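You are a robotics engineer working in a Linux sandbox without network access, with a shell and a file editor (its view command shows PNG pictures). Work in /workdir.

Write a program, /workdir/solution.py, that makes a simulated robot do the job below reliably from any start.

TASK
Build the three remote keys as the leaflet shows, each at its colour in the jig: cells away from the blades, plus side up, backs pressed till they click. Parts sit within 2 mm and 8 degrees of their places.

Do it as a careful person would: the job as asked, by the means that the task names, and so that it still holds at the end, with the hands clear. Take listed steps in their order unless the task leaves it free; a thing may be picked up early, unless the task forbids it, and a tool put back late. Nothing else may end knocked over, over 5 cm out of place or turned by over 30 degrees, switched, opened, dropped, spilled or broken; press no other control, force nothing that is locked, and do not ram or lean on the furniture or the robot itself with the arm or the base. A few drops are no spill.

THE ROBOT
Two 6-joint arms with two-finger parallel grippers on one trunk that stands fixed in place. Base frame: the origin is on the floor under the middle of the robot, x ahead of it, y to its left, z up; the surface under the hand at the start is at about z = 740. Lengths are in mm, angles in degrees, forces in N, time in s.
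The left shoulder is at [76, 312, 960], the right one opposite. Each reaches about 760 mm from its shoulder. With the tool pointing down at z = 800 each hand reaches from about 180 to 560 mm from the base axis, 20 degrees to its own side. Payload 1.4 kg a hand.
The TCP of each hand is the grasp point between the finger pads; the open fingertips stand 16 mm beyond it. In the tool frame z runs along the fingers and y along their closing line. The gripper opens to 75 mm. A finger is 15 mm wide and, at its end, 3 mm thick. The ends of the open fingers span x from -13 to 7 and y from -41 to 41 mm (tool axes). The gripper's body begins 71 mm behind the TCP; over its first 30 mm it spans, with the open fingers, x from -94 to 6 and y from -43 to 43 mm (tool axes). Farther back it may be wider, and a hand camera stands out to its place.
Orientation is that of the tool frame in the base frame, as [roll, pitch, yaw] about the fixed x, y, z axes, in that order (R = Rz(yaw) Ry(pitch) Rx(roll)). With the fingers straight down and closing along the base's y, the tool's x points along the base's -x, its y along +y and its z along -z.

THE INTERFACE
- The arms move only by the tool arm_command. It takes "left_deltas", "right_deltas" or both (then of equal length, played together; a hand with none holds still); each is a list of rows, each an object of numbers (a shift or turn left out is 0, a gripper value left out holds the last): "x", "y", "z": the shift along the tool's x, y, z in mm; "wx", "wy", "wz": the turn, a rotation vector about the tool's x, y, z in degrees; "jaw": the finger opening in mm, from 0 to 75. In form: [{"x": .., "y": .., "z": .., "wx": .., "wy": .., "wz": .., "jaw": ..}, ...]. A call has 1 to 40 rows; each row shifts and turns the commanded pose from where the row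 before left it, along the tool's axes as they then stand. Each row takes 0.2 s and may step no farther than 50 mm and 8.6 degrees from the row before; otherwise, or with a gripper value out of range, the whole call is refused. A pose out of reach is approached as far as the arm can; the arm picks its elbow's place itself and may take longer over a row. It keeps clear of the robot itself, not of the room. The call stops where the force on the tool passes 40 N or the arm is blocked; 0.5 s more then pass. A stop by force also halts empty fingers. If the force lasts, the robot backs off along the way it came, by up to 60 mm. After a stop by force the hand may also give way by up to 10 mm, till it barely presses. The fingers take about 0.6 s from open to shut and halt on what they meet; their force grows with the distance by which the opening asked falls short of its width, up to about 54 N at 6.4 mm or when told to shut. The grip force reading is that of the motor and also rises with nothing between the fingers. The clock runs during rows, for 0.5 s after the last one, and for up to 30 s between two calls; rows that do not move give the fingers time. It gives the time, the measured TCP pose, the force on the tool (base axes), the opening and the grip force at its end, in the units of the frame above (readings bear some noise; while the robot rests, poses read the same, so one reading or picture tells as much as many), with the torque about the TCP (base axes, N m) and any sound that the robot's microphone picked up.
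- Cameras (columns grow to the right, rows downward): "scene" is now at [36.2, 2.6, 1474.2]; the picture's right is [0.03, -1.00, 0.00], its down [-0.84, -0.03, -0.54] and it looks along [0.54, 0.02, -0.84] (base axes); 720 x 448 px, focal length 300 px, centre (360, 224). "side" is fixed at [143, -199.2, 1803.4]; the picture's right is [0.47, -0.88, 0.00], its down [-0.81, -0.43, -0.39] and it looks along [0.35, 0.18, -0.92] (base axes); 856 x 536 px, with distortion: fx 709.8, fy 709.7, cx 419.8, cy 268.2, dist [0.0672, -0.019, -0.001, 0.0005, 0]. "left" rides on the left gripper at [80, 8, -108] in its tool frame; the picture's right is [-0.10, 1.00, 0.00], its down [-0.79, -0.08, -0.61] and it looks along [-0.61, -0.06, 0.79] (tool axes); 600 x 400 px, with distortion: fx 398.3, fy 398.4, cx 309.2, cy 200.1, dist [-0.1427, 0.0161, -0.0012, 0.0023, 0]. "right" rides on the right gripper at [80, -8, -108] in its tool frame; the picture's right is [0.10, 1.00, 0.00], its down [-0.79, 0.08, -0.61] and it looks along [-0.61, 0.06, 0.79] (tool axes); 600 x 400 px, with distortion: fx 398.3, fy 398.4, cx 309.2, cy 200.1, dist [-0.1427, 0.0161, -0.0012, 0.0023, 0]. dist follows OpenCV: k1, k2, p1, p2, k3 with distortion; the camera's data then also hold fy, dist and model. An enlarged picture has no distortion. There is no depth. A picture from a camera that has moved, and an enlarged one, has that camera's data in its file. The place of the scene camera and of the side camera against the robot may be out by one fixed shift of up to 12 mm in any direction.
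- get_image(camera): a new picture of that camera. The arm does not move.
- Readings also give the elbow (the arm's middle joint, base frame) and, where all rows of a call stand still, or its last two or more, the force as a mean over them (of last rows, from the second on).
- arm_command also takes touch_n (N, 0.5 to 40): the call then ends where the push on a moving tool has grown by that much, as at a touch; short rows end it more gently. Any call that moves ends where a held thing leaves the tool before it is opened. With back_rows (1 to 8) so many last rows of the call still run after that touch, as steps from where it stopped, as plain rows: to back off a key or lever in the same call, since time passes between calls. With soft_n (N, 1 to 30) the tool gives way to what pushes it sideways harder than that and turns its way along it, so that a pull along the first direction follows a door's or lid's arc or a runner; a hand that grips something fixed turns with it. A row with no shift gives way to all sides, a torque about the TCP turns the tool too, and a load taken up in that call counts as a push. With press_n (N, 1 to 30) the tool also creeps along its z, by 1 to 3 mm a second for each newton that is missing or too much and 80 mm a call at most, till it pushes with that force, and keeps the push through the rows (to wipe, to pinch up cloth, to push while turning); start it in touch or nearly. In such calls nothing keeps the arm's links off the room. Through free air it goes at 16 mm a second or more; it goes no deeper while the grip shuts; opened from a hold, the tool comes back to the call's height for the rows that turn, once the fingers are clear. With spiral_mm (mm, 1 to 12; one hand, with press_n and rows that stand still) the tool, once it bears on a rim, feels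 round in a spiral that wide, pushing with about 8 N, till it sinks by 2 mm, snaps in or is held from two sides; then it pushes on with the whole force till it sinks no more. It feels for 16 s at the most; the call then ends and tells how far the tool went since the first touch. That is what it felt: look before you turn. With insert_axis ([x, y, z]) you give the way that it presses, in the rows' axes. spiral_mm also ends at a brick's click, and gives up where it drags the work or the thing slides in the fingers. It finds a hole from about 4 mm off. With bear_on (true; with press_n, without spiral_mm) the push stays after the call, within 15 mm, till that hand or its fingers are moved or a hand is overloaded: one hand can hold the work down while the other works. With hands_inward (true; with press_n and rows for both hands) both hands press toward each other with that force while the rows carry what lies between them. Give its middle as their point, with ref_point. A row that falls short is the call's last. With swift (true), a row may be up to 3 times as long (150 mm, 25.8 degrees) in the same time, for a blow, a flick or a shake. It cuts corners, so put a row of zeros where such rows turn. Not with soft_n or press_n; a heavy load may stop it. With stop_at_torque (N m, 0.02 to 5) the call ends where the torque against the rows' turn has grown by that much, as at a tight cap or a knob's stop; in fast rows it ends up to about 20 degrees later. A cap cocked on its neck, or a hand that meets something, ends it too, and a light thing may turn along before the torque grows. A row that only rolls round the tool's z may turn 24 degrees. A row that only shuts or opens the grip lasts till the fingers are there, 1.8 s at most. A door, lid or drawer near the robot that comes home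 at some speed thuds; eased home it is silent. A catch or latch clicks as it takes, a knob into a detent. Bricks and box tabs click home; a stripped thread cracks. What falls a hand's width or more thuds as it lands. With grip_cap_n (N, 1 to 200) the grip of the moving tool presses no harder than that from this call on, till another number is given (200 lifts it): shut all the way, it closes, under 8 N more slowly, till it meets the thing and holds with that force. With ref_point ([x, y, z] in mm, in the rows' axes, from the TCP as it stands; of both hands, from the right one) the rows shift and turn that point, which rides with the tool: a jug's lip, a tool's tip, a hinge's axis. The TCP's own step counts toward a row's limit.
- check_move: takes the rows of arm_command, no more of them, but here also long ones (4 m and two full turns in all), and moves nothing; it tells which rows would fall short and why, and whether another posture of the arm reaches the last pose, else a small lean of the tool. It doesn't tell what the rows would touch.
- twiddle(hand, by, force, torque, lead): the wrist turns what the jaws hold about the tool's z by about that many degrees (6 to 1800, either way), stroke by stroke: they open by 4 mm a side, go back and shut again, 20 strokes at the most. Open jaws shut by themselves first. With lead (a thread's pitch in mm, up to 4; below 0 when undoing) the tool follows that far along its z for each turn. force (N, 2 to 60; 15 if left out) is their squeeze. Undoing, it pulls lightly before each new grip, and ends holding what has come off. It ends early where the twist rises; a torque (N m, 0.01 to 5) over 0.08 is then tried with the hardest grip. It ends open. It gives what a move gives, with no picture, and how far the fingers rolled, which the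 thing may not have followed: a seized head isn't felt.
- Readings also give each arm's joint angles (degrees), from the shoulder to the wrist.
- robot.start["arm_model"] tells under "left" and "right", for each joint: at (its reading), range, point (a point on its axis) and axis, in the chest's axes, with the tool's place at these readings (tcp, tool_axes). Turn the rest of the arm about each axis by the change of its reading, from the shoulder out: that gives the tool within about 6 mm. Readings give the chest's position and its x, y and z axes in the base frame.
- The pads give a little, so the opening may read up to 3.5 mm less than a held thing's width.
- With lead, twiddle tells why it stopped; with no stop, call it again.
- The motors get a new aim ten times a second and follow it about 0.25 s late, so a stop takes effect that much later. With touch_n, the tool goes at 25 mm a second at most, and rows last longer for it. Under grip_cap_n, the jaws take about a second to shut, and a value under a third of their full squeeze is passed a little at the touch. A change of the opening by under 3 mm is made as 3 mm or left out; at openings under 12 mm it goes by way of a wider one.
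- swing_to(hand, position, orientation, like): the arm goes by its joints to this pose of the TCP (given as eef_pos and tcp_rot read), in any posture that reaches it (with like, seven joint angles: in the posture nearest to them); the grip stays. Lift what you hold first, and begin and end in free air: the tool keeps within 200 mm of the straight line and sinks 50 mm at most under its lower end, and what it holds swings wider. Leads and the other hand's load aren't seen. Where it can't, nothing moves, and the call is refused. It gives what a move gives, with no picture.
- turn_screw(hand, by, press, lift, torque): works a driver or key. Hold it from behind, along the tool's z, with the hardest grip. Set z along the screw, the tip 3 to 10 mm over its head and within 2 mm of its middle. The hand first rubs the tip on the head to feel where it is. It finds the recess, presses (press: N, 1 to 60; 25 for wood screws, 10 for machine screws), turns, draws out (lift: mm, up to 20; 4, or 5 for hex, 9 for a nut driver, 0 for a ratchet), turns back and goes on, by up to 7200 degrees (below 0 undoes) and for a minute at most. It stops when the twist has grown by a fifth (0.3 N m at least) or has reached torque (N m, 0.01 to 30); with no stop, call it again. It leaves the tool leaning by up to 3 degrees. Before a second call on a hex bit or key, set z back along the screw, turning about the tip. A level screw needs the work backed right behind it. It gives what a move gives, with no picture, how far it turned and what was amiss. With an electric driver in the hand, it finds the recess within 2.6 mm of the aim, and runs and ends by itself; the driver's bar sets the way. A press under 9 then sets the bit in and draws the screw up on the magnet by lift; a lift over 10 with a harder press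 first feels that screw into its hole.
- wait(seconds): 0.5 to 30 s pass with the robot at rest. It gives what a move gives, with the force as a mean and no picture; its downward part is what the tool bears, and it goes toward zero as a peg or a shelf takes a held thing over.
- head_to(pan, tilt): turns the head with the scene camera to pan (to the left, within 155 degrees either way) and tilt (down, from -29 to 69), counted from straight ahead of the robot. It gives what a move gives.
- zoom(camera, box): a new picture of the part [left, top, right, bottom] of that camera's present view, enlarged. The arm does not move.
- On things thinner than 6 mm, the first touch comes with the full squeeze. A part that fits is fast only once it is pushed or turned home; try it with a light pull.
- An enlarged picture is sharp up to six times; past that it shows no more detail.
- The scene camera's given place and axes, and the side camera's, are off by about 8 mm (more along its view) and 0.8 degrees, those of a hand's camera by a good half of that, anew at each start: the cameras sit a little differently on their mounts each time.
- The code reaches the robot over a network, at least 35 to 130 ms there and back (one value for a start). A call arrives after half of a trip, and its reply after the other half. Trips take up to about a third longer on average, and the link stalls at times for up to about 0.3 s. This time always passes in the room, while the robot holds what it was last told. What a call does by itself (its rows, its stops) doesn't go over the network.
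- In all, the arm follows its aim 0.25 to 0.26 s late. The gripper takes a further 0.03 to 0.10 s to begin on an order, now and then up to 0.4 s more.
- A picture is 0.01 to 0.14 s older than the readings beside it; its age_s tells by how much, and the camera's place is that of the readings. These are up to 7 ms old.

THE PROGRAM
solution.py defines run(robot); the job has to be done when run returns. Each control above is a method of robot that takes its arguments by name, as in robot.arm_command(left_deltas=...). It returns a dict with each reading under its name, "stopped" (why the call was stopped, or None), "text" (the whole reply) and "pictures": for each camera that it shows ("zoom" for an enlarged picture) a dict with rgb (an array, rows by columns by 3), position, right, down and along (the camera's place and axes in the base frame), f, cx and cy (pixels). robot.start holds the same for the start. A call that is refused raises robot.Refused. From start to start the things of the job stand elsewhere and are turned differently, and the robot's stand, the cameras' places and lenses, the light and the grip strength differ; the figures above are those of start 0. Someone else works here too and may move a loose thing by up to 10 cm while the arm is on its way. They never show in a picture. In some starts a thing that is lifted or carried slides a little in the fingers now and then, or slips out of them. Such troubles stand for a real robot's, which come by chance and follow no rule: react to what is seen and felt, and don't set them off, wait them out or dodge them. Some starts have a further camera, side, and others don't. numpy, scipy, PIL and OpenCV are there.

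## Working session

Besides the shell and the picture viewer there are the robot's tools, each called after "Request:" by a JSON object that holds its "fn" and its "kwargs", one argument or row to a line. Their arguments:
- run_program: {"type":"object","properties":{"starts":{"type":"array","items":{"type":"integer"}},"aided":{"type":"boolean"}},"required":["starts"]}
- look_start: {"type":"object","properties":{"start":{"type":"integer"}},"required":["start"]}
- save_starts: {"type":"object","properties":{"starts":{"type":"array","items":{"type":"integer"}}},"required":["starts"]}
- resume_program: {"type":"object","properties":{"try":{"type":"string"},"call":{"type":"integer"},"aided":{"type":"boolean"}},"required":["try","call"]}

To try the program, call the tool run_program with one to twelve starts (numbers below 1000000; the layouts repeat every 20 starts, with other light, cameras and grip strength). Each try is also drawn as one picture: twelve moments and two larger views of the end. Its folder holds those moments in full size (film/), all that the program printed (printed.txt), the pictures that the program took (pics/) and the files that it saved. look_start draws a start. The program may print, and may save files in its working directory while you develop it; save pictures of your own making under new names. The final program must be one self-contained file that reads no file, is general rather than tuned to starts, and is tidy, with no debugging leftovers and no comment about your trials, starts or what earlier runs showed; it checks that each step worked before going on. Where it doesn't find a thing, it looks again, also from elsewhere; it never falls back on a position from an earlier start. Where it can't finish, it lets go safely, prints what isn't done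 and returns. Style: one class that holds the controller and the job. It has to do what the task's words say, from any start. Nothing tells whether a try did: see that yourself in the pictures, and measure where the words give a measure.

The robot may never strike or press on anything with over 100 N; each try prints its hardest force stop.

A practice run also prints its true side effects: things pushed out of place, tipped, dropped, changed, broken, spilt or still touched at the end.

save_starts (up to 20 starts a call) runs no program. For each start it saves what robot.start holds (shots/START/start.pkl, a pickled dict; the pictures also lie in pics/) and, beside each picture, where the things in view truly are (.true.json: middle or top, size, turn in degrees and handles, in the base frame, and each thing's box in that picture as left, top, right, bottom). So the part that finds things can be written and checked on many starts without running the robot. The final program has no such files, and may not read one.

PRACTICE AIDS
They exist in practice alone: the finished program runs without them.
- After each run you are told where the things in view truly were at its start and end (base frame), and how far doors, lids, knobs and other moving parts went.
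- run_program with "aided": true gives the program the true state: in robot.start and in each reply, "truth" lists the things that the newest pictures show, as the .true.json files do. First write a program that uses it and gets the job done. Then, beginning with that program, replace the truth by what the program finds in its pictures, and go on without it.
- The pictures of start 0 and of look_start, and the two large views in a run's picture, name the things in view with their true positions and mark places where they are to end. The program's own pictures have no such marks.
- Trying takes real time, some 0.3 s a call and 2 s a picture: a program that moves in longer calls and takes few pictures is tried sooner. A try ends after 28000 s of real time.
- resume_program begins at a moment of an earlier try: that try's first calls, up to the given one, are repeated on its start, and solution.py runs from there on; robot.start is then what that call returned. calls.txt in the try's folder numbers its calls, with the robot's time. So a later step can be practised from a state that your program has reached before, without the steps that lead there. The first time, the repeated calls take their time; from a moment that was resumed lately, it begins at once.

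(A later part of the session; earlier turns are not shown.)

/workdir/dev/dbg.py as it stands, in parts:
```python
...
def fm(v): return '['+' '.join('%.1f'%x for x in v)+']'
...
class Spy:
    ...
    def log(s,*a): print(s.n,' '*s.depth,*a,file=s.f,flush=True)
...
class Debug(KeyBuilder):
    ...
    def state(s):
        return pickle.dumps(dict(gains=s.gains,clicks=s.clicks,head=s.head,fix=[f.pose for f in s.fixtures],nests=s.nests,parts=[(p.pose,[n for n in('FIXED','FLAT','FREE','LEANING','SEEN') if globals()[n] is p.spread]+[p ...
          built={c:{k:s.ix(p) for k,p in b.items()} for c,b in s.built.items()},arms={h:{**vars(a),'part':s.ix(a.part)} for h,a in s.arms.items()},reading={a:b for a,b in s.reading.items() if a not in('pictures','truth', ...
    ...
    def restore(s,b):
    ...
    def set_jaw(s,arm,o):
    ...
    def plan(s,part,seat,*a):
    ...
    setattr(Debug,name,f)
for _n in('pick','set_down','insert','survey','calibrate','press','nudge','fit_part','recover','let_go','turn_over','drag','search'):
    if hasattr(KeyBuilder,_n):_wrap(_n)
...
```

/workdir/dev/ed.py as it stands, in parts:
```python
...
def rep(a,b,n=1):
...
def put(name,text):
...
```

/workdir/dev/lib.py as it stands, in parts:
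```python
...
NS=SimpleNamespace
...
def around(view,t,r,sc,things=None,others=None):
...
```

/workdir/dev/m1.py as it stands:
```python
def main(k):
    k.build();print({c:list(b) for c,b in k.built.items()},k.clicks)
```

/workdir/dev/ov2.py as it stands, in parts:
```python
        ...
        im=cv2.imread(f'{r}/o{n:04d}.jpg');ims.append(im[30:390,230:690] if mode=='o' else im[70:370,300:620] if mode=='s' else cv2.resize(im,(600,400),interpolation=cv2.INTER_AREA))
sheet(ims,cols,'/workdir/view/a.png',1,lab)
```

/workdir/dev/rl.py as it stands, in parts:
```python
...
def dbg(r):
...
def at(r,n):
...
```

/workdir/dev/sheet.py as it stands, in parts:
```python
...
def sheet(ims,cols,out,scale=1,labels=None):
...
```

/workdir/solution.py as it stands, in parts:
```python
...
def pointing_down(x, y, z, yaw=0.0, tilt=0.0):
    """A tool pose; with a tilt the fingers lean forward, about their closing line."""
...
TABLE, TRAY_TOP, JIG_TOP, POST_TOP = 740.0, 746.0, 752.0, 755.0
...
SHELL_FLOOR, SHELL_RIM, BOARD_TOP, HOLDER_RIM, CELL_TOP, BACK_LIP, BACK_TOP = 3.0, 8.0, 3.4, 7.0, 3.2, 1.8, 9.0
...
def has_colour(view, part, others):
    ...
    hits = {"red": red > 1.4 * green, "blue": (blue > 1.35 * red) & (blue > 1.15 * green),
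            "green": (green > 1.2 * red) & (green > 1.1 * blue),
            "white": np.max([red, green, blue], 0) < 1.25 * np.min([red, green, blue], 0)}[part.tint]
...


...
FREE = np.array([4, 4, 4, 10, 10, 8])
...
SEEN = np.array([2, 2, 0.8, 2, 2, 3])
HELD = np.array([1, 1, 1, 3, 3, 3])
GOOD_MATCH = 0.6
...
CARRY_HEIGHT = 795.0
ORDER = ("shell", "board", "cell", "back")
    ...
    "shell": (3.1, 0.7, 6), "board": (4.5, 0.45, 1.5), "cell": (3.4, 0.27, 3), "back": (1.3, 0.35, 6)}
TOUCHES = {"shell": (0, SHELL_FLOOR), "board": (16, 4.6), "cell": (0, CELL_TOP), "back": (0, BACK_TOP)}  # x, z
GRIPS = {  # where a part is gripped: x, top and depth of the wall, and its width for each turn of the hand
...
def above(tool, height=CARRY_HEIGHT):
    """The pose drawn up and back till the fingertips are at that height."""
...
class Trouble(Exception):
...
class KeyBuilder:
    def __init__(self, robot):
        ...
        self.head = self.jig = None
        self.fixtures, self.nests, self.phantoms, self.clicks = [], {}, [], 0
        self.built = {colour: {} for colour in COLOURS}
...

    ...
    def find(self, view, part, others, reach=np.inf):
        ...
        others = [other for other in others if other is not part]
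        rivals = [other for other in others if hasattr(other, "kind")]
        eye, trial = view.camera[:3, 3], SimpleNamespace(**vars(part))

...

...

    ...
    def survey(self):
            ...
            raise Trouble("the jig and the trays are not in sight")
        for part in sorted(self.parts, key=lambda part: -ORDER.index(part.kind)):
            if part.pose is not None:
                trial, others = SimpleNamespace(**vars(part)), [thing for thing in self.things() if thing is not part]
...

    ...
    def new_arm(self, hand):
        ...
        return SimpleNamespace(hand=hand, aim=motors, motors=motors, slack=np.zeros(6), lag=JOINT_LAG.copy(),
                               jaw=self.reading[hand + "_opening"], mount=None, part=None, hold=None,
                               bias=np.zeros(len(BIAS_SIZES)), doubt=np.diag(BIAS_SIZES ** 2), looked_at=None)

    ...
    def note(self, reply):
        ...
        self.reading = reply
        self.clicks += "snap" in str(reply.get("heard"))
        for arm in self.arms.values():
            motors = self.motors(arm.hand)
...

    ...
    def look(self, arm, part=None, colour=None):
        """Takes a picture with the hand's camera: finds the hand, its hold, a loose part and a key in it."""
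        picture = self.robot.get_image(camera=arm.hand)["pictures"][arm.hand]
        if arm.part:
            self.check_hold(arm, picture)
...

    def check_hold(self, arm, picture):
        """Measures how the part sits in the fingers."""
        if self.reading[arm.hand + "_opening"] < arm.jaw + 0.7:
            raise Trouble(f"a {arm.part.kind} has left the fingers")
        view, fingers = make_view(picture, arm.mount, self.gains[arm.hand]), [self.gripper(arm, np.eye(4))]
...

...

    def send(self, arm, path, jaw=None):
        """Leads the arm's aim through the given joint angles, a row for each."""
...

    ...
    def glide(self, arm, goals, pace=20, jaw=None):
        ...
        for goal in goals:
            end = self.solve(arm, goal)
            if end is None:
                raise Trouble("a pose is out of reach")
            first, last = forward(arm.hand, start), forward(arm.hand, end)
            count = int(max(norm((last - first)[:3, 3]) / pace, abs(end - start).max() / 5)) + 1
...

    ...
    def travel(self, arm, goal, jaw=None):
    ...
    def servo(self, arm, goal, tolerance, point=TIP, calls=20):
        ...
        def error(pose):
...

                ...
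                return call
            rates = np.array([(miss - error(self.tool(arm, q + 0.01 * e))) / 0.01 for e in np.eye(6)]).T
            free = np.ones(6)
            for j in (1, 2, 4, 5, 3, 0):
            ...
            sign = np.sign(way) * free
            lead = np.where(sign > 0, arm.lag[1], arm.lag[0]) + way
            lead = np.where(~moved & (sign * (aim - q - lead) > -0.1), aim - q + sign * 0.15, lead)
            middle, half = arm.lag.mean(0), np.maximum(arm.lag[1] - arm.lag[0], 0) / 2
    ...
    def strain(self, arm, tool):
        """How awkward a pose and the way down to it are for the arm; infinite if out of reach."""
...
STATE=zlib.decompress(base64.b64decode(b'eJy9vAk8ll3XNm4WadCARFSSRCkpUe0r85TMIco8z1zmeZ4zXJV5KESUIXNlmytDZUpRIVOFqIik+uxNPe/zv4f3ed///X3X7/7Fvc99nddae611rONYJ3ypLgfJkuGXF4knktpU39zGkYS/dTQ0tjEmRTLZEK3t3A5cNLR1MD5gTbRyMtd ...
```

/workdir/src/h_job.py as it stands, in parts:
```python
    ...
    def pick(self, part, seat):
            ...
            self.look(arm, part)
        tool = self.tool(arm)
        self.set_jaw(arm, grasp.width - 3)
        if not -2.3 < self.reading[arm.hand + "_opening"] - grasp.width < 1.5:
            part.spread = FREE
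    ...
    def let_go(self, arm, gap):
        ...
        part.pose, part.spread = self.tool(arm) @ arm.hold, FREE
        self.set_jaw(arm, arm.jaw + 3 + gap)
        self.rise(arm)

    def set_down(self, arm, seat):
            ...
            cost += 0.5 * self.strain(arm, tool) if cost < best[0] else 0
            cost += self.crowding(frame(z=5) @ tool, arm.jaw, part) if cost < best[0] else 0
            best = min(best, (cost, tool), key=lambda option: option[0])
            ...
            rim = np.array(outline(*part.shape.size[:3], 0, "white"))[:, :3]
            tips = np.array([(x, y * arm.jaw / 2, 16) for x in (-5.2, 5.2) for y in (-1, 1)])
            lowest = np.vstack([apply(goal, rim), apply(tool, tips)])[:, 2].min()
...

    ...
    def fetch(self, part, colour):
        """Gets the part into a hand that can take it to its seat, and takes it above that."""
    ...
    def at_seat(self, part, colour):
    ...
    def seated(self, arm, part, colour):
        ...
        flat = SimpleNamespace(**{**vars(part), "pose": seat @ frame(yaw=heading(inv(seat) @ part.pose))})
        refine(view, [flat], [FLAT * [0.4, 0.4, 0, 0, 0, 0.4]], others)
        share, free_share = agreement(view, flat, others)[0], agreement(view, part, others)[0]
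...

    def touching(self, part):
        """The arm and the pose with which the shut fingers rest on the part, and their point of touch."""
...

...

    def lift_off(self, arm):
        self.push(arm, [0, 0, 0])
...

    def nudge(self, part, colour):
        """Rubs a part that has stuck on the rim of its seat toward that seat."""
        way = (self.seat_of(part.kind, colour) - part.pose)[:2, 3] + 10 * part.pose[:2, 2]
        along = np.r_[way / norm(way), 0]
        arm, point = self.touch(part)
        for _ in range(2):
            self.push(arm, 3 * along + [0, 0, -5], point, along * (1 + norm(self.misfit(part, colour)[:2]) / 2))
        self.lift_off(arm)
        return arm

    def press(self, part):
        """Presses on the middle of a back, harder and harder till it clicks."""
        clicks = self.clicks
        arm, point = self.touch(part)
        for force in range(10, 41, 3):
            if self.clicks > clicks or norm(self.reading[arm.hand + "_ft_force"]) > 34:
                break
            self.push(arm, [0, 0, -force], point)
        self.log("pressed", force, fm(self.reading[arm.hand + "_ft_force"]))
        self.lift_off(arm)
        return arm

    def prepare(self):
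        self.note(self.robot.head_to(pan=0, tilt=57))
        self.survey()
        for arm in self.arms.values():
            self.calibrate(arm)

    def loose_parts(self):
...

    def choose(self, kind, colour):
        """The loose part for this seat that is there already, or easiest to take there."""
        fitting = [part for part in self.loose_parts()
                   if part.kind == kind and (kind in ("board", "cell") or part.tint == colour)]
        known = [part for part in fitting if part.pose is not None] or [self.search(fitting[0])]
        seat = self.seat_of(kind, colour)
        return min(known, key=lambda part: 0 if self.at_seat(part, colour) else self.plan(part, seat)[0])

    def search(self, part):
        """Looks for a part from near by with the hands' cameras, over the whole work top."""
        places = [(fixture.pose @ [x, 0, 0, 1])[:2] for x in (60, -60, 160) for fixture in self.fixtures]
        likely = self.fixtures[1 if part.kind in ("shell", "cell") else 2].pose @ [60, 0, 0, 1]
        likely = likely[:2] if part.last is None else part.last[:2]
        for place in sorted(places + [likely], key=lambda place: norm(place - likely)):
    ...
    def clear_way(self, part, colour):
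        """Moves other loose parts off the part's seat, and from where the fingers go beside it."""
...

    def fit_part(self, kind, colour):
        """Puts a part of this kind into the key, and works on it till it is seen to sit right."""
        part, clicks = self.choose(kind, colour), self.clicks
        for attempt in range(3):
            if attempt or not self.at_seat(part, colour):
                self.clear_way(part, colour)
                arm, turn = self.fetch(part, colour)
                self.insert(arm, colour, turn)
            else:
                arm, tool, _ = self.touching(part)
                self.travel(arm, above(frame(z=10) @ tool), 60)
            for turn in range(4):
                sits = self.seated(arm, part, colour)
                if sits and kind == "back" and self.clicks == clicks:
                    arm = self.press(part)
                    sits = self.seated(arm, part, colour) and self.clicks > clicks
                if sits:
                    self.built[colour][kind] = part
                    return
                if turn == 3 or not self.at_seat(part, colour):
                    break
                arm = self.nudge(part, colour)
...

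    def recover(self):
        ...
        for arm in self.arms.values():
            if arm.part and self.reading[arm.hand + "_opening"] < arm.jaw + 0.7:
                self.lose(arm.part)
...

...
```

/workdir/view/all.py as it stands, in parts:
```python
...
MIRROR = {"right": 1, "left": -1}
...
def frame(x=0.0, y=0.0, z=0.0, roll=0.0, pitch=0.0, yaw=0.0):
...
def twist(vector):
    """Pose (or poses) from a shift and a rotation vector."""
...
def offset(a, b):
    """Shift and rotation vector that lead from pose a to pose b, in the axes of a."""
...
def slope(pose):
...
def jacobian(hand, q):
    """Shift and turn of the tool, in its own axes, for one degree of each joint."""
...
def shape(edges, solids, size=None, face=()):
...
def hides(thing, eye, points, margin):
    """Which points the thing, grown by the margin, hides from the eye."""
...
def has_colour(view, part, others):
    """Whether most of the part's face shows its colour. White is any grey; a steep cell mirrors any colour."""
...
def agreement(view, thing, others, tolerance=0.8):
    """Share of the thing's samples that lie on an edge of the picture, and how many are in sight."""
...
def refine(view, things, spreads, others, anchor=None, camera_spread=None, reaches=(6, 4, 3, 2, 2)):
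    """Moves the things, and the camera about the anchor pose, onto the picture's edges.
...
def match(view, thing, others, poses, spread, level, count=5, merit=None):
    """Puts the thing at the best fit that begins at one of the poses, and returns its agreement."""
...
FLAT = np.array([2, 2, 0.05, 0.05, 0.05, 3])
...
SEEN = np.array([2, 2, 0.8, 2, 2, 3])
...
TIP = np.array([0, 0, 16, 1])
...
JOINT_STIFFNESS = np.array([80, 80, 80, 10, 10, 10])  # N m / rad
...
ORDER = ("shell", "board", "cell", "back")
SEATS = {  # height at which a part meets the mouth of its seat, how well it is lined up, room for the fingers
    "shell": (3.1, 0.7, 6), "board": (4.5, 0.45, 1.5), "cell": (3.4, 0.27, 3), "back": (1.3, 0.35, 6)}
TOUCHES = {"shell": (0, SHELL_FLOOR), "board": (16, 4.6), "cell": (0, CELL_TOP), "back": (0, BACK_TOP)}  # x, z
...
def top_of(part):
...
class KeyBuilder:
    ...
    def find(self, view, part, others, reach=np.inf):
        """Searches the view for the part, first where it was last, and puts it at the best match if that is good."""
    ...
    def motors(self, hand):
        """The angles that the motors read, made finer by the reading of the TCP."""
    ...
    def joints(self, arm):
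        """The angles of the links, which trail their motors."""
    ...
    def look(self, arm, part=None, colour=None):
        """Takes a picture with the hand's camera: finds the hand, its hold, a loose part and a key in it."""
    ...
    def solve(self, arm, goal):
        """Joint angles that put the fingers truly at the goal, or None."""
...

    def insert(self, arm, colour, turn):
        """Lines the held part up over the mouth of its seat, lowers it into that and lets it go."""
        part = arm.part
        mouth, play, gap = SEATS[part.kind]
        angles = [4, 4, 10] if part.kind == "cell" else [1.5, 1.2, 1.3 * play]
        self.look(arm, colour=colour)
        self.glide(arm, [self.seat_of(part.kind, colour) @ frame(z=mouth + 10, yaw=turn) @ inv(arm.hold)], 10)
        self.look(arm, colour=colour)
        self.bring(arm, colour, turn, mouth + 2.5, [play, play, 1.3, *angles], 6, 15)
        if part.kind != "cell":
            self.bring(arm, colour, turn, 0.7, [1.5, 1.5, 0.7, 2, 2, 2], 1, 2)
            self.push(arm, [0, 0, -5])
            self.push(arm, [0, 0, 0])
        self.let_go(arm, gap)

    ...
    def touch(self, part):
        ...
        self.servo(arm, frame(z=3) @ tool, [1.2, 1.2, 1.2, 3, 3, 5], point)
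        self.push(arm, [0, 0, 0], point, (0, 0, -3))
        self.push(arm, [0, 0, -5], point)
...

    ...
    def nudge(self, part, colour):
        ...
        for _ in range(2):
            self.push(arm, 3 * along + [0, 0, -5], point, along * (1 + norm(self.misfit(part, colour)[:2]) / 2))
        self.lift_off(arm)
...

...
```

```bash
cd /workdir/dev && cat > x.py <<'E'
from ed import *
rep('''SEATS = {  # height at which a part meets the mouth of its seat, how well it is lined up, room for the fingers
    "shell": (3.1, 0.7, 6), "board": (4.5, 0.45, 1.5), "cell": (3.4, 0.27, 3), "back": (1.3, 0.35, 6)}''',
'''MOUTH = 3.0  # height over its seat at which a part meets the rim
RELEASE_GAPS = {"shell": 6, "board": 1.5, "cell": 3, "back": 6}''')
put('push','''
    def push(self, arm, force, point=TIP, goal=None):
        """Leads the aim so far beyond a pose (by default that of now) that a point of the tool exerts this force."""
        q = self.joints(arm)
        tool = self.tool(arm, q)
        way = np.linalg.solve(jacobian(arm.hand, q), offset(tool, tool if goal is None else goal))
        levers = np.array([((self.tool(arm, q + 0.01 * e) - tool) @ point)[:3] for e in np.eye(6)]) / np.radians(10)
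        aim = q + way + self.lead(arm, way) + np.degrees(levers @ force / JOINT_STIFFNESS)
        self.send(arm, np.linspace(arm.aim, aim, 4 + int(abs(aim - arm.aim).max() / 4))[1:])
''')
rep("self.push(arm, [0, 0, 0], point, (0, 0, -3))","self.push(arm, [0, 0, 0], point, tool)")
rep("point, along * (1 + norm(self.misfit(part, colour)[:2]) / 2))","point, frame(*along * 2) @ self.tool(arm))")
put('bring','''
    def bring(self, arm, colour, place, tolerance, rounds, calls):
        """Moves the held part to that place against its seat, till a new picture finds it there."""
        for i in range(rounds):
            goal = self.seat_of(arm.part.kind, colour) @ place @ inv(arm.hold)
            if not self.servo(arm, goal, (1 + 0.15 * i) * np.array(tolerance), arm.hold[:, 3], calls):
                break
            self.look(arm, colour=colour)

    def tuck_in(self, arm, colour, turn):
        """Dips one corner of the held part into its seat, draws it against the walls there and lays it level."""
        m = MIRROR[arm.hand]
        slant = frame(roll=3 * m, pitch=-1.5) @ frame(yaw=turn)
        self.bring(arm, colour, frame(1.5, 1.5 * m, MOUTH + 3.5) @ slant, [0.8, 0.8, 1.5, 1, 0.7, 0.6], 4, 12)
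        self.bring(arm, colour, frame(1.5, 1.5 * m, MOUTH - 0.5) @ slant, [1.5, 1.5, 1.2, 2, 2, 2], 1, 3)
        seat = self.seat_of(arm.part.kind, colour)
        inward = -seat[:3, 0] - m * seat[:3, 1]
        for sideways, down, place in ((1, 2.5, frame(z=MOUTH - 1.5) @ slant),
                                      (2, 2.5, frame(-2, -2 * m, MOUTH - 1.5) @ slant),
                                      (1.5, 4, frame(-2, -2 * m, yaw=turn))):
            self.push(arm, sideways * inward - [0, 0, down], arm.hold[:, 3], seat @ place @ inv(arm.hold))
            self.log("tuck", fm(offset(seat @ frame(yaw=turn), self.tool(arm) @ arm.hold)))
''')
put('insert','''
    def insert(self, arm, colour, turn):
        """Puts the held part into its seat and lets it go."""
        part = arm.part
        self.look(arm, colour=colour)
        self.glide(arm, [self.seat_of(part.kind, colour) @ frame(z=MOUTH + 10, yaw=turn) @ inv(arm.hold)], 10)
        self.look(arm, colour=colour)
        if part.kind == "cell":
            self.bring(arm, colour, frame(z=MOUTH + 2.9, yaw=turn), [0.27, 0.27, 1.3, 4, 4, 10], 6, 15)
        else:
            self.tuck_in(arm, colour, turn)
            self.push(arm, [0, 0, 0])
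        self.let_go(arm, RELEASE_GAPS[part.kind])
''')
E
python3 x.py; cd ..; cat > dev/m2.py <<'E'
def main(k):
    k.restore(STATE);arm=k.arms['right'];part=arm.part;turn=180*(part.kind=='back')
    for i in range(10):
        k.push(arm,[0,0,0]);k.glide(arm,[frame(z=12)@k.tool(arm)],6);k.look(arm,colour='red');n=k.robot.n
        k.tuck_in(arm,'red',turn);k.look(arm,colour='red');sh=k.built['red']['shell']
        print(k.robot.n-n,fm(offset(k.seat_of(part.kind,'red')@frame(yaw=turn),part.pose)),'shell',fm(offset(k.nests['red'],sh.pose)[[0,1,5]]),k.clicks)
E
python3 dev/mk.py m2 017_start17 147 147
```

```text
(no output)
```

Request:
{"fn": "resume_program", "kwargs": {
  "try": "017_start17",
  "call": 147,
  "aided": true
}}

```text
start 17: the program ran to its end; ended at 345 s after 213 calls; force stops 1, the hardest at 112 N; side effects: fob board is still touched; picture: runs/022_start17/film.png
truly, at the start (base frame, mm): key shell middle [500.0, 231.0, 759.0], turned -93.0 degrees; circuit board middle [493.0, -196.0, 759.0], turned -87.0 degrees; coin cell middle [580.0, 299.0, 757.0], turned -87.0 degrees; key shell middle [495.0, 168.0, 759.0], turned -89.0 degrees; circuit board middle [498.0, -258.0, 759.0], turned -86.0 degrees; coin cell middle [583.0, 235.0, 757.0], turned -87.0 degrees; key shell middle [488.0, 294.0, 759.0], turned -88.0 degrees; circuit board middle [500.0, -323.0, 759.0], turned -87.0 degrees; coin cell middle [586.0, 196.0, 748.0], turned -93.0 degrees; key back middle [591.0, -425.0, 744.0], turned -143.0 degrees; key back middle [583.0, -191.0, 754.0], turned -87.0 degrees; key back middle [586.0, -258.0, 754.0], turned -87.0 degrees
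truly, at the end (base frame, mm): key shell middle [521.0, 62.0, 756.0], turned -87.0 degrees; circuit board middle [426.0, 8.0, 798.0], turned -85.0 degrees; coin cell middle [580.0, 299.0, 757.0], turned -87.0 degrees; key shell middle [524.0, -13.0, 756.0], turned -87.0 degrees; circuit board middle [498.0, -258.0, 759.0], turned -86.0 degrees; coin cell middle [583.0, 235.0, 757.0], turned -87.0 degrees; key shell middle [528.0, -88.0, 756.0], turned -87.0 degrees; circuit board middle [500.0, -323.0, 759.0], turned -87.0 degrees; coin cell middle [586.0, 196.0, 748.0], turned -93.0 degrees; key back middle [591.0, -425.0, 744.0], turned -143.0 degrees; key back middle [583.0, -191.0, 754.0], turned -87.0 degrees; key back middle [586.0, -258.0, 754.0], turned -87.0 degrees; leaflet middle [809.0, -83.0, 873.0], turned -82.0 degrees
13 [-0.1 -0.2 3.0 3.5 -6.7 0.0] shell [-0.6 -0.6 -0.1] 0
60 [-23.4 -10.9 64.2 11.2 -14.4 1.6] shell [-0.5 -0.4 0.1] 0
60 [-23.4 -8.9 128.6 13.6 -17.7 1.9] shell [-0.5 -0.6 -0.2] 0
60 [-15.6 -0.4 150.6 14.9 -19.5 1.1] shell [-0.5 -0.6 -0.2] 0
^^^^^^^
  File "solution.py", line 1172, in bring
    if not self.servo(arm, goal, (1 + 0.15 * i) * np.array(tolerance), arm.hold[:, 3], calls):
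           ~~~~~~~~~~^^^^^^^^^^^^^^^^^^^^^^^^^^^^^^^^^^^^^^^^^^^^^^^^^^^^^^^^^^^^^^^^^^^^^^^^
  File "solution.py", line 1493, in servo
    n=super().servo(arm,goal,tolerance,point,*a,**k);T=s.tool(arm)
  File "solution.py", line 1053, in servo
    self.send(arm, [q + lead])
    ~~~~~~~~~^^^^^^^^^^^^^^^^^
  File "solution.py", line 959, in send
    raise Trouble(reason)
<run_path>.Trouble: stopped in row 7 (right hand): the force on the tool passed its limit at 112 N (the readings are from after the stop); the commanded pose is now the measured one
```

```bash
cd /workdir && dev/lg 022 0 200 | head -30; cd dev; cat > x.py <<'E'
from rl import *
np.set_printoptions(precision=1)
for n,a,A in dbg('022')['calls'][:26]:
    q=KeyBuilder.motors(NS(reading=a),'right');print(n,q,A['right']-q,a['right_ft_force'],[l[:60] for l in a['text'].split('\n') if 'row' in l])
E
python3 x.py
```

```text
150 look r cam 0.90/411/1 jump 1.2 0.1 held 0.68 [7.2 -7.8 -26.2 -13.4 21.2 -34.3] at [491.7 47.9 766.1 -0.1 0.3 2.7]
156 servo 6 left [-0.6 0.5 -0.4 0 0.1 -0.0] F [4.0 2.3 0.2]
157 look r cam 0.88/431/1 jump 1.2 0.1 held 0.66 [7.1 -7.8 -26.2 -13.6 21.4 -34.3] at [493.6 49.6 760.2 2.8 -1.2 2.8]
157 servo 0 left [0 0.2 -1.3 -0.2 0.3 0.1] F [4.0 2.3 0.2]
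158 servo 1 left [0.2 -0.4 0.7 -0.1 0.2 0.0] F [2.2 1.9 2.2]
159 look r cam 0.89/425/1 jump 0.6 0 held 0.66 [7.2 -7.8 -26.2 -13.8 21.4 -34.4] at [493.6 49.6 758.5 2.7 -1.3 2.7]
160 tuck [-1.6 -0.4 0.6 2.8 -1.3 0.0]
161 tuck [-0.5 -2.1 1.4 3.1 -1.8 -0.2]
162 tuck [-2.5 -2.7 2.1 0.1 0.1 0.2]
163 look r cam 0.87/413/1 jump 1.1 0.3 held 0.64 [9.7 -7.8 -26.2 -10.2 14.8 -33.0] at [492.3 47.3 758.0 3.5 -6.7 2.5]
166 look r cam 0.87/413/1 jump 1.3 0.3 held 0.61 [11.2 -8.0 -26.2 -6.6 9.7 -32.9] at [492.7 47.2 768.7 7.1 -11.6 1.4]
178 servo 12 left [-18.3 -10.3 -2.1 0.3 2.2 -0.0] F [-4.8 -1.4 13.0]
179 look r cam 0.77/358/1 jump 4.9 0.6 held 0.73 [12.7 -8.2 -22.3 -3.2 1.8 -32.9] at [479.0 37.0 759.9 7.1 -6.5 1.5]
191 servo 12 left [0.0 -2.6 185.3 21.1 -25.8 -0.2] F [-5.9 -5.7 -3.0]
192 look r cam 0.87/186/2 jump 5.6 2.1 held 0.50 [13.4 -7.7 -20.5 2.2 -0.2 -31.7] at [488.7 46.6 946.1 27.7 -29.1 -1.1]
 File "solution.py", line 1517, in run
 try: main(k)
 ~~~~^^^
 File "solution.py", line 1524, in main
 k.tuck_in(arm,'red',turn);k.look(arm,colour='red');sh=k.built['red']['shell']
 ~~~~~~~~~^^^^^^^^^^^^^^^^
 File "solution.py", line 1180, in tuck_in
 self.bring(arm, colour, frame(1.5, 1.5 * m, MOUTH + 3.5) @ slant, [0.8, 0.8, 1.5, 1, 0.7, 0.6], 4, 12)
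 ~~~~~~~~~~^^^^^^^^^^^^^^^^^^^^^^^^^^^^^^^^^^^^^^^^^^^^^^^^^^^^^^^^^^^^^^^^^^^^^^^^^^^^^^^^^^^^^^^^^^^^
 File "solution.py", line 1172, in bring
 if not self.servo(arm, goal, (1 + 0.15 * i) * np.array(tolerance), arm.hold[:, 3], calls):
 ~~~~~~~~~~^^^^^^^^^^^^^^^^^^^^^^^^^^^^^^^^^^^^^^^^^^^^^^^^^^^^^^^^^^^^^^^^^^^^^^^^
 File "solution.py", line 1493, in servo
 n=super().servo(arm,goal,tolerance,point,*a,**k);T=s.tool(arm)
 File "solution.py", line 1053, in servo
148 [39.2 63.5 54.6 39.7 90.1  6.7] [-0.1 -0.2  0.   0.   0.   0. ] [-1.0, -2.0, -0.2] []
149 [39.2 62.9 53.7 41.8 90.1  6.7] [-0.1 -1.7 -0.4  0.1 -0.  -0. ] [-2.4, -1.6, -1.2] []
151 [38.7 59.7 61.  34.2 88.8  6.8] [-0.4 -1.   0.6 -0.4 -0.7 -0.1] [4.8, 4.7, 0.0] []
152 [38.5 59.9 62.5 32.8 88.3  6.8] [-0.2  1.3 -0.6  0.5 -0.4 -0.1] [-4.7, -3.0, 1.5] []
153 [38.9 60.3 62.5 33.1 88.5  6.8] [ 0.1  1.1 -1.   0.6 -0.5 -0.1] [-7.2, -6.7, 0.8] []
154 [38.5 60.3 61.8 33.7 88.4  6.8] [-0.3  0.6 -0.6  0.3 -0.3 -0.1] [-6.9, -5.5, 0.9] []
155 [38.9 60.2 61.6 33.8 88.5  6.8] [ 0.1  0.7 -0.6  0.2 -0.4 -0.1] [-1.3, -0.7, 0.6] []
156 [38.6 60.2 61.6 33.5 88.5  6.8] [-0.3  0.7 -0.3 -0.2 -0.4 -0.1] [4.0, 2.3, 0.2] []
158 [38.6 60.2 62.1 32.8 88.4  6.8] [-0.1  0.7  0.3 -0.3 -0.3 -0.1] [2.2, 1.9, 2.2] []
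160 [38.6 59.4 64.3 31.5 88.4  6.8] [-0.5 -0.1  1.1  2.8  0.  -0.1] [2.0, 0.8, 1.1] []
161 [38.4 58.7 65.8 30.2 88.4  6.8] [-0.4  0.1  1.3  5.4  0.2 -0.2] [7.6, 7.2, -1.1] []
162 [39.2 61.9 58.7 37.6 89.8  6.3] [ 0.1  3.   1.   5.1  0.7 -0.3] [-4.2, -2.8, 4.0] []
164 [39.1 61.9 58.3 37.5 89.6  6.5] [-0.1 -0.3  0.3  0.   0.1 -0.2] [-1.1, 0.6, 1.2] []
165 [39.  60.7 57.8 39.1 89.6  6.5] [-0.  -1.1 -0.9  0.7  0.  -0.1] [2.6, 2.6, -3.2] []
167 [37.9 73.2 32.1 62.2 85.8  5.8] [-0.4  1.4 -1.1  0.4 -0.5 -0.5] [-8.4, -5.4, 1.4] []
168 [38.4 77.8 23.9 68.1 86.1  5.6] [-0.9  5.8 -4.9  2.7 -0.6 -0.5] [-6.7, -4.5, 6.7] []
169 [37.9 79.3 20.9 70.2 84.9  5.6] [-0.6  7.  -1.9  3.   0.4 -0.3] [0.9, 2.7, 12.4] []
170 [37.9 79.  21.8 69.6 85.   5.5] [-0.6  7.8 -2.8  3.9  1.1 -0.5] [3.0, 2.7, 13.0] []
171 [38.1 80.5 18.6 71.7 85.1  5.6] [-0.8  6.4  0.4  2.   1.1 -0.4] [-3.3, 0.2, 13.0] []
172 [37.9 79.9 19.8 70.9 85.   5.6] [-0.8  6.7 -0.8  2.5  1.4 -0.4] [0.4, 1.9, 14.3] []
173 [37.9 80.  19.5 71.1 85.   5.6] [-1.   6.7 -0.5  2.5  1.6 -0.4] [-1.2, 1.1, 11.3] []
174 [38.  81.1 17.3 72.5 85.1  5.8] [-1.2  5.8  1.7  1.2  1.6 -0.6] [-2.5, 0.3, 13.1] []
175 [37.9 81.3 16.8 72.7 84.9  5.7] [-1.3  5.   2.2 -0.8  2.  -0.7] [-0.2, 2.0, 11.6] []
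176 [37.8 81.8 16.  73.1 84.8  5.6] [-1.3  4.7  3.  -1.5  2.2 -0.7] [-3.6, 0.9, 14.4] []
177 [37.9 81.7 16.  73.1 84.8  5.7] [-0.8  4.1  3.  -1.8  2.3 -0.4] [-2.1, -0.1, 12.5] []
178 [37.7 78.5 22.8 68.8 84.8  5.6] [-0.8  7.5 -3.8  2.4  2.5 -0.6] [-4.8, -1.4, 13.0] []
```

```bash
cd /workdir/dev && cat > x.py <<'E'
from rl import *
ims=[]
for r,n in (('017_start12',233),('017_start0',179),('017_start17',166),('020',157)):
    k,arm,pic,P=at(r,n);p=P[0];v=k.look(arm,None,'red');ot=[o for o in v.others if o is not p]
    seat=k.seat_of('board','red');t=NS(**vars(p));t.pose=seat
    refine(v,[t],[FLAT*[.4,.4,0,0,0,.4]],ot);print(r,n,'flat',agreement(v,t,ot),len(t.shape.edges),k.misfit(t,'red'),has_colour(v,t,ot))
    ims.append(around(v,t,85,2,others=ot))
    poses=seat@twist(k.rng.normal(size=(4000,6))*[2,2,1,5,2.5,2]+[0,0,1.5,0,0,0])
    s=match(v,t,ot,poses,SEEN*1.5,2,4);print('  free',s,k.misfit(t,'red'),slope(t.pose),has_colour(v,t,ot))
    t=NS(**vars(p));t.last=top_of(p);t.pose=None;print('  find',k.find(v,t,ot,30))
    t.pose=seat;top=top_of(t);eye=v.camera[:3,3];print('  covered',[o.kind for o in ot if hasattr(o,'kind') and hides(o,eye,[2*top-eye],1)[0]])
sheet(ims,4,'/workdir/view/a.png',1)
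E
OMP_NUM_THREADS=1 python3 x.py
```

```text
017_start12 233 flat (0.9135313070196873, 113) 202 [-0.79 -0.83  0.    0.22] True
  free 0.9141993711704052 [-0.93 -0.95  0.17  0.34] 0.12873150651279075 True
  find 0
  covered ['shell']
017_start0 179 flat (0.8439275029867425, 115) 202 [-0.76 -0.16  0.    0.12] True
  free 0.8440384477594115 [-0.18  0.21 -0.72 -0.02] 0.47732531539269946 True
  find 0
  covered ['shell']
017_start17 166 flat (0.23840234791158307, 98) 202 [ 0.78  1.52  0.   -0.12] True
  free 0.8102885266143226 [-0.5   4.79  1.25 -0.31] 9.727977013670278 True
  find 0
  covered ['shell']
020 157 flat (0.23095252196444135, 83) 202 [ 1.47  2.18  0.   -0.41] False
  free 0.7434268268155447 [ 0.2   1.83  1.   -1.46] 8.169380614315322 False
  find 0
  covered ['shell']
```

View /workdir/view/a.png

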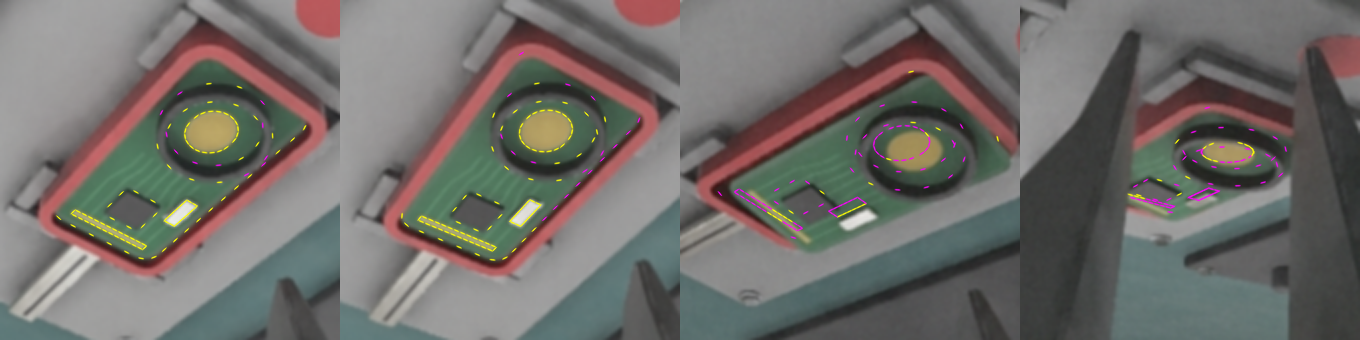

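```bash
cd /workdir/dev && cat > x.py <<'E'
from ed import *
rep('''(green > 1.2 * red) & (green > 1.1 * blue)''','''(green > 1.12 * red) & (green > 1.05 * blue)''')
rep('''        rivals = [other for other in others if hasattr(other, "kind")]''',
'''        rivals = [other for other in self.parts if other is not part and other.pose is not None
                  and (part.kind != "board" or other.kind == "board")]''')
rep('''            rates = np.array([(miss - error(self.tool(arm, q + 0.01 * e))) / 0.01 for e in np.eye(6)]).T
''','''            if abs(self.reach(arm, goal) - q).max() > 3 or norm(miss[:3] * tolerance[:3]) > 12:
                self.glide(arm, [goal], 6)
                continue
            rates = np.array([(miss - error(self.tool(arm, q + 0.01 * e))) / 0.01 for e in np.eye(6)]).T
''')
rep('''            lead = np.where(sign > 0, arm.lag[1], arm.lag[0]) + way
''','''            lead = np.where(sign > 0, arm.lag[1], arm.lag[0]) + np.clip(way, -3, 3)
''')
rep('''            end = self.solve(arm, goal)
            if end is None:
                raise Trouble("a pose is out of reach")
''','''            end = self.reach(arm, goal)
''')
rep('''    def send(self''','''    def reach(self, arm, goal):
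        q = self.solve(arm, goal)
        if q is None or q[2] < 22:
            raise Trouble("a pose is out of reach")
        return q

    def send(self''')
rep("way = np.linalg.solve(jacobian(arm.hand, q), offset(tool, tool if goal is None else goal))","way = np.zeros(6) if goal is None else self.reach(arm, goal) - q")
put('tuck_in','''
    def tuck_in(self, arm, colour, turn):
        """Dips one corner of the held part into its seat, and draws it against the walls there."""
        m, lean = MIRROR[arm.hand], 0.9 if arm.part.kind == "back" else 1.3
        slant = frame(roll=2 * lean * m, pitch=-lean) @ frame(yaw=turn)
        self.bring(arm, colour, frame(1.1, 1.1 * m, MOUTH + 3.5) @ slant, [0.8, 0.8, 1.5, 1, 0.7, 0.6], 4, 12)
        self.bring(arm, colour, frame(1.1, 1.1 * m, MOUTH - 0.5) @ slant, [1.5, 1.5, 1.2, 2, 2, 2], 1, 3)
        seat = self.seat_of(arm.part.kind, colour)
        stages = [(0.7, 2.5, frame(z=1.5) @ slant), (1.2, 3, frame(-1.5, -1.5 * m, 1) @ slant)]
        if arm.part.kind == "back":
            stages.append((1, 5, frame(-1.5, -1.5 * m, 1, yaw=turn)))
        for inward, down, place in stages:
            force = seat[:3, :3] @ [-inward, -m * inward, -down]
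            self.push(arm, force, arm.hold[:, 3], seat @ place @ inv(arm.hold))
            self.log("tuck", fm(offset(seat @ frame(yaw=turn), self.tool(arm) @ arm.hold)))

    def press(self, arm):
        """Presses the held back down, harder and harder till it clicks."""
        self.set_jaw(arm, arm.width - 8)
        for force in range(8, 41, 3):
            if self.clicked or norm(self.reading[arm.hand + "_ft_force"]) > 34:
                break
            self.push(arm, [0, 0, -force], arm.hold[:, 3])
        self.log("pressed", force - 3, fm(self.reading[arm.hand + "_ft_force"]))

    def snap_on(self, arm, colour, turn):
        """Sets the held back on its shell and presses it home, anew if there is no click."""
        self.clicked = False
        for _ in range(4):
            self.tuck_in(arm, colour, turn)
            self.press(arm)
            self.push(arm, [0, 0, -2], arm.hold[:, 3])
            self.look(arm)
            if self.clicked:
                self.built[colour]["back"] = arm.part
                return
            self.glide(arm, [frame(z=12) @ self.tool(arm)], 6)
            self.look(arm, colour=colour)
        raise Trouble(f"the {colour} back doesn't click")
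''')
s=open('/workdir/src/h_job.py').read()
a=s.index('    def press(self, part)');b=s.index('    def prepare(')
open('/workdir/src/h_job.py','w').write(s[:a]+s[b:])
rep('''        else:
            self.tuck_in(arm, colour, turn)
            self.push(arm, [0, 0, 0])
''','''        else:
            (self.snap_on if part.kind == "back" else self.tuck_in)(arm, colour, turn)
            self.push(arm, [0, 0, -0.5], arm.hold[:, 3])
''')
rep('self.fixtures, self.nests, self.phantoms, self.clicks = [], {}, [], 0','self.fixtures, self.nests, self.phantoms, self.clicked = [], {}, [], False')
rep('''        self.clicks += "snap" in str(reply.get("heard"))
''','''        self.clicked |= "snap" in str(reply.get("heard"))
''')
rep('''        picture = self.robot.get_image(camera=arm.hand)["pictures"][arm.hand]
        if arm.part:''','''        reply = self.robot.get_image(camera=arm.hand)
        self.clicked |= "snap" in str(reply.get("heard"))
        picture = reply["pictures"][arm.hand]
        if arm.part:''')
rep('mount=None, part=None, hold=None,','mount=None, part=None, hold=None, width=0,')
rep('''        if self.reading[arm.hand + "_opening"] < arm.jaw + 0.7:
            raise''','''        if not self.holds(arm):
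            raise''')
rep('''    def check_hold(''','''    def holds(self, arm):
        return -2.6 < self.reading[arm.hand + "_opening"] - arm.width < 1.5

    def check_hold(''')
rep('''        tool = self.tool(arm)
        self.set_jaw(arm, grasp.width - 3)
        if not -2.3 < self.reading[arm.hand + "_opening"] - grasp.width < 1.5:''','''        tool, arm.width = self.tool(arm), grasp.width
        self.set_jaw(arm, grasp.width - (5.5 if part.kind == "board" else 3.5))
        if not self.holds(arm):''')
rep('self.set_jaw(arm, arm.jaw + 3 + gap)','self.set_jaw(arm, arm.width + gap)')
rep('y * arm.jaw / 2','y * arm.width / 2')
rep('tool, arm.jaw, part)','tool, arm.width, part)')
rep('if arm.part and self.reading[arm.hand + "_opening"] < arm.jaw + 0.7:','if arm.part and not self.holds(arm):')
put('seated','''
    def view_from(self, arm, place, turn=0.0):
        """Takes the open hand to where its camera looks down on a place, turned aside by that angle."""
        way = place[:2] - [60, -300 * MIRROR[arm.hand]]
        yaw = np.degrees(np.arctan2(way[1], way[0])) + turn
        poses = [above(pointing_down(*place[:2], JIG_TOP, yaw, tilt) @ frame(back), CARRY_HEIGHT + 5)
                 for tilt in range(0, 50, 8) for back in (10, 45)]
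        pose = min(poses, key=lambda pose: self.strain(arm, pose))
        if self.strain(arm, pose) < np.inf:
            self.travel(arm, pose, 75)

    def seated(self, arm, part, colour):
        """Looks for a part at its seat, and tells whether it lies in it."""
        self.view_from(arm, self.seat_of(part.kind, colour)[:3, 3])
        part.spread = FREE
        view = self.look(arm, colour=colour)
        seat, others = self.seat_of(part.kind, colour), [other for other in view.others if other is not part]
        flat, free = SimpleNamespace(**vars(part)), SimpleNamespace(**vars(part))
        draws = self.rng.normal(size=(4000, 6))
        share = match(view, flat, others, seat @ twist(draws[:300] * SEATED), SEATED, 2, 2)
        free_share = match(view, free, others, seat @ frame(z=1.5) @ twist(draws * ASKEW), ASKEW, 2, 4)
        self.log("SEATED?", part.kind, fm([*self.misfit(free, colour), slope(free.pose)]), "flat", fm(self.misfit(flat, colour)[[0, 1, 3]]), "%.2f %.2f" % (share, free_share))
        level = slope(free.pose) < (6 if part.kind == "cell" else 1.5)
        if (share > max(free_share - (0.2 if level else 0.02), GOOD_MATCH)
                and np.all(abs(self.misfit(flat, colour)) < [*[PLAY[part.kind] + 0.6] * 3, 3])):
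            part.pose, part.spread = flat.pose, FLAT
            return True
        if free_share > GOOD_MATCH:
            part.pose, part.spread = free.pose, SEEN
        else:
            self.look(arm, part)
        return False
''')
rep('''HELD = np.array''','''SEATED = np.array([0.8, 0.8, 0, 0, 0, 1.2])
ASKEW = np.array([2.5, 2.5, 1.2, 6, 6, 3])
HELD = np.array''')
rep('[FLAT * [0.4, 0.4, 0, 0, 0, 0.4]]','[SEATED]')
rep('''RELEASE_GAPS =''','''PLAY = {"shell": 1.1, "board": 0.7, "cell": 0.5}
RELEASE_GAPS =''')
rep(', "cell": (0, CELL_TOP), "back": (0, BACK_TOP)}',', "cell": (0, CELL_TOP)}')
put('touching','');put('touch','');put('lift_off','')
put('nudge','''
    def nudge(self, part, colour):
        """Rubs a part that has stuck on the rim of its seat toward that seat, with the shut fingers."""
        spot = part.pose @ [TOUCHES[part.kind][0], 0, TOUCHES[part.kind][1], 1]
        arm = self.nearest_arm(spot)
        tool = min((pointing_down(*spot[:3], yaw, tilt) @ frame(5.2 * (tilt > 0), 0, -TIP[2])
                    for yaw in range(-60, 61, 15) for tilt in range(0, 46, 5)), key=lambda pose: self.strain(arm, pose))
        point, gap = inv(tool) @ spot, (self.seat_of(part.kind, colour) - part.pose)[:2, 3]
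        along = np.r_[gap + 10 * part.pose[:2, 2], 0]
        along /= norm(along)
        self.travel(arm, above(frame(z=10) @ tool), 0)
        self.glide(arm, [frame(z=14) @ tool], 10)
        self.look(arm)
        self.servo(arm, frame(z=3) @ tool, [1.2, 1.2, 1.2, 3, 3, 5], point)
        self.push(arm, [0, 0, -1], point, tool)
        self.push(arm, [0, 0, -4], point)
        start = self.tool(arm)
        for force in np.arange(1.5, 5, 0.5):
            self.push(arm, force * along - [0, 0, 4], point, frame(*1.5 * along) @ self.tool(arm))
            if ((self.tool(arm) - start) @ point)[:3] @ along > norm(gap) + 2:
                break
        self.log("rubbed", force, fm(((self.tool(arm) - start) @ point)[:3]))
        self.push(arm, [0, 0, 0])
        return arm

    def nearest_arm(self, place):
        return self.arms["left" if place[1] > 0 else "right"]
''')
put('choose','''
    def choose(self, kind, colour):
        """The loose part for this seat that is there already, or easiest to take there."""
        fitting = [part for part in self.loose_parts()
                   if part.kind == kind and (kind in ("board", "cell") or part.tint == colour)]
        for part in fitting:
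            if part.pose is None:
                self.search(part, all(other.pose is None for other in fitting))
        known, seat = [part for part in fitting if part.pose is not None], self.seat_of(kind, colour)
        if not known:
            raise Trouble(f"a {kind} is nowhere to be seen")
        return min(known, key=lambda part: 0 if self.at_seat(part, colour) else self.plan(part, seat)[0])
''')
put('search','''
    def search(self, part, everywhere):
        """Looks for a part from near by with the hands' cameras: where it is likely, then all over the work top."""
        likely = self.fixtures[1 if part.kind in ("shell", "cell") else 2].pose @ [60, 0, 0, 1]
        likely = likely[:2] if part.last is None else part.last[:2]
        places = [(fixture.pose @ [x, 0, 0, 1])[:2] for x in (60, -60, 160) for fixture in self.fixtures if everywhere]
        places.sort(key=lambda place: norm(place - likely))
        for place, turn in [(likely, turn) for turn in (0, 50, -50)] + [(place, 0) for place in places]:
            arm = self.nearest_arm(place)
            self.view_from(arm, place, turn + self.rng.uniform(-15, 15))
            view = self.look(arm)
            if self.find(view, part, view.others):
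                return
''')
put('fit_part','''
    def fit_part(self, kind, colour):
        """Puts a part of this kind into the key, and works on it till it has clicked or is seen to sit right."""
        part = self.choose(kind, colour)
        arm = self.nearest_arm(part.pose[:3, 3])
        for attempt in range(3):
            if attempt or kind == "back" or not self.at_seat(part, colour):
                self.clear_way(part, colour)
                arm, turn = self.fetch(part, colour)
                self.insert(arm, colour, turn)
            if kind == "back":
                return
            for nudges in range(4):
                if self.seated(arm, part, colour):
                    self.built[colour][kind] = part
                    return
                if nudges == 3 or not self.at_seat(part, colour):
                    break
                arm = self.nudge(part, colour)
        raise Trouble(f"the {kind} of the {colour} key doesn't go home")
''')
rep('''        for part in sorted(self.parts, key=lambda part: -ORDER.index(part.kind)):
            if part.pose is not None:''','''        shut_in = [id(key[kind]) for key in self.built.values() if "back" in key for kind in ORDER]
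        for part in sorted(self.parts, key=lambda part: -ORDER.index(part.kind)):
            if part.pose is not None and id(part) not in shut_in:''')
E
python3 x.py; cd ..; sed -i 's/clicks=s.clicks,//' dev/dbg.py; sed -i "s/'press','nudge'/'snap_on','tuck_in','nudge'/" dev/dbg.py; sed -i 's/,k.clicks//' dev/m1.py; sed -i "s/\\\\|pressed/\\\\|pressed\\\\|rubbed/" dev/sm; grep -n "clicks" -r src dev/dbg.py; python3 dev/mk.py m1; python3 -m pyflakes solution.py 2>&1 | head -3
```

```text
src/h_job.py:61:        """Presses the held back down, harder and harder till it clicks."""
python3.13: No module named pyflakes
```

Request:
{"fn": "run_program", "kwargs": {
  "starts": [17,15],
  "aided": true
}}

```text
start 17: the program ran to its end; ended at 798 s after 765 calls; force stops 0; side effects: none; picture: runs/023_start17/film.png
truly, at the start (base frame, mm): key shell middle [500.0, 231.0, 759.0], turned -93.0 degrees; circuit board middle [493.0, -196.0, 759.0], turned -87.0 degrees; coin cell middle [580.0, 299.0, 757.0], turned -87.0 degrees; key shell middle [495.0, 168.0, 759.0], turned -89.0 degrees; circuit board middle [498.0, -258.0, 759.0], turned -86.0 degrees; coin cell middle [583.0, 235.0, 757.0], turned -87.0 degrees; key shell middle [488.0, 294.0, 759.0], turned -88.0 degrees; circuit board middle [500.0, -323.0, 759.0], turned -87.0 degrees; coin cell middle [586.0, 196.0, 748.0], turned -93.0 degrees; key back middle [591.0, -425.0, 744.0], turned -143.0 degrees; key back middle [583.0, -191.0, 754.0], turned -87.0 degrees; key back middle [586.0, -258.0, 754.0], turned -87.0 degrees
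truly, at the end (base frame, mm): key shell middle [520.0, 61.0, 756.0], turned -87.0 degrees; circuit board middle [501.0, 60.0, 759.0], turned -87.0 degrees; coin cell middle [485.0, 59.0, 760.0], turned -105.0 degrees; key shell middle [524.0, -13.0, 756.0], turned -87.0 degrees; circuit board middle [505.0, -14.0, 759.0], turned -87.0 degrees; coin cell middle [489.0, -14.0, 761.0], turned -99.0 degrees; key shell middle [527.0, -88.0, 756.0], turned -87.0 degrees; circuit board middle [508.0, -89.0, 759.0], turned -87.0 degrees; coin cell middle [493.0, -90.0, 760.0], turned -86.0 degrees; key back middle [500.0, 61.0, 763.0], turned -88.0 degrees; key back middle [504.0, -14.0, 763.0], turned -87.0 degrees; key back middle [507.0, -89.0, 763.0], turned -87.0 degrees
the fingers have missed a cell
the fingers have missed a cell
the fingers have missed a cell
{'red': ['shell', 'board', 'cell', 'back'], 'white': ['shell', 'board', 'cell', 'back'], 'blue': ['shell', 'board', 'cell', 'back']}

start 15: the program ran to its end; ended at 654 s after 608 calls; force stops 0; side effects: none; picture: runs/023_start15/film.png
truly, at the start (base frame, mm): key shell middle [453.0, 273.0, 759.0], turned -88.0 degrees; circuit board middle [447.0, -151.0, 759.0], turned -89.0 degrees; coin cell middle [554.0, 324.0, 748.0], turned -87.0 degrees; key shell middle [470.0, 206.0, 759.0], turned -95.0 degrees; circuit board middle [448.0, -215.0, 759.0], turned -89.0 degrees; coin cell middle [536.0, 264.0, 748.0], turned -96.0 degrees; key shell middle [470.0, 337.0, 759.0], turned -83.0 degrees; circuit board middle [449.0, -279.0, 759.0], turned -89.0 degrees; coin cell middle [553.0, 213.0, 757.0], turned -89.0 degrees; key back middle [493.0, -366.0, 744.0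], turned -97.0 degrees; key back middle [537.0, -150.0, 754.0], turned -89.0 degrees; key back middle [538.0, -214.0, 754.0], turned -89.0 degrees
truly, at the end (base frame, mm): key shell middle [484.0, 106.0, 756.0], turned -89.0 degrees; circuit board middle [464.0, 105.0, 759.0], turned -89.0 degrees; coin cell middle [449.0, 30.0, 760.0], turned -147.0 degrees; key shell middle [484.0, 30.0, 756.0], turned -89.0 degrees; circuit board middle [464.0, 29.0, 759.0], turned -89.0 degrees; coin cell middle [449.0, 105.0, 761.0], turned -172.0 degrees; key shell middle [485.0, -45.0, 756.0], turned -89.0 degrees; circuit board middle [465.0, -44.0, 759.0], turned -89.0 degrees; coin cell middle [451.0, -45.0, 761.0], turned -114.0 degrees; key back middle [464.0, 106.0, 763.0], turned -89.0 degrees; key back middle [464.0, 30.0, 763.0], turned -89.0 degrees; key back middle [465.0, -45.0, 763.0], turned -89.0 degrees
{'red': ['shell', 'board', 'cell', 'back'], 'white': ['shell', 'board', 'cell', 'back'], 'blue': ['shell', 'board', 'cell', 'back']}
```

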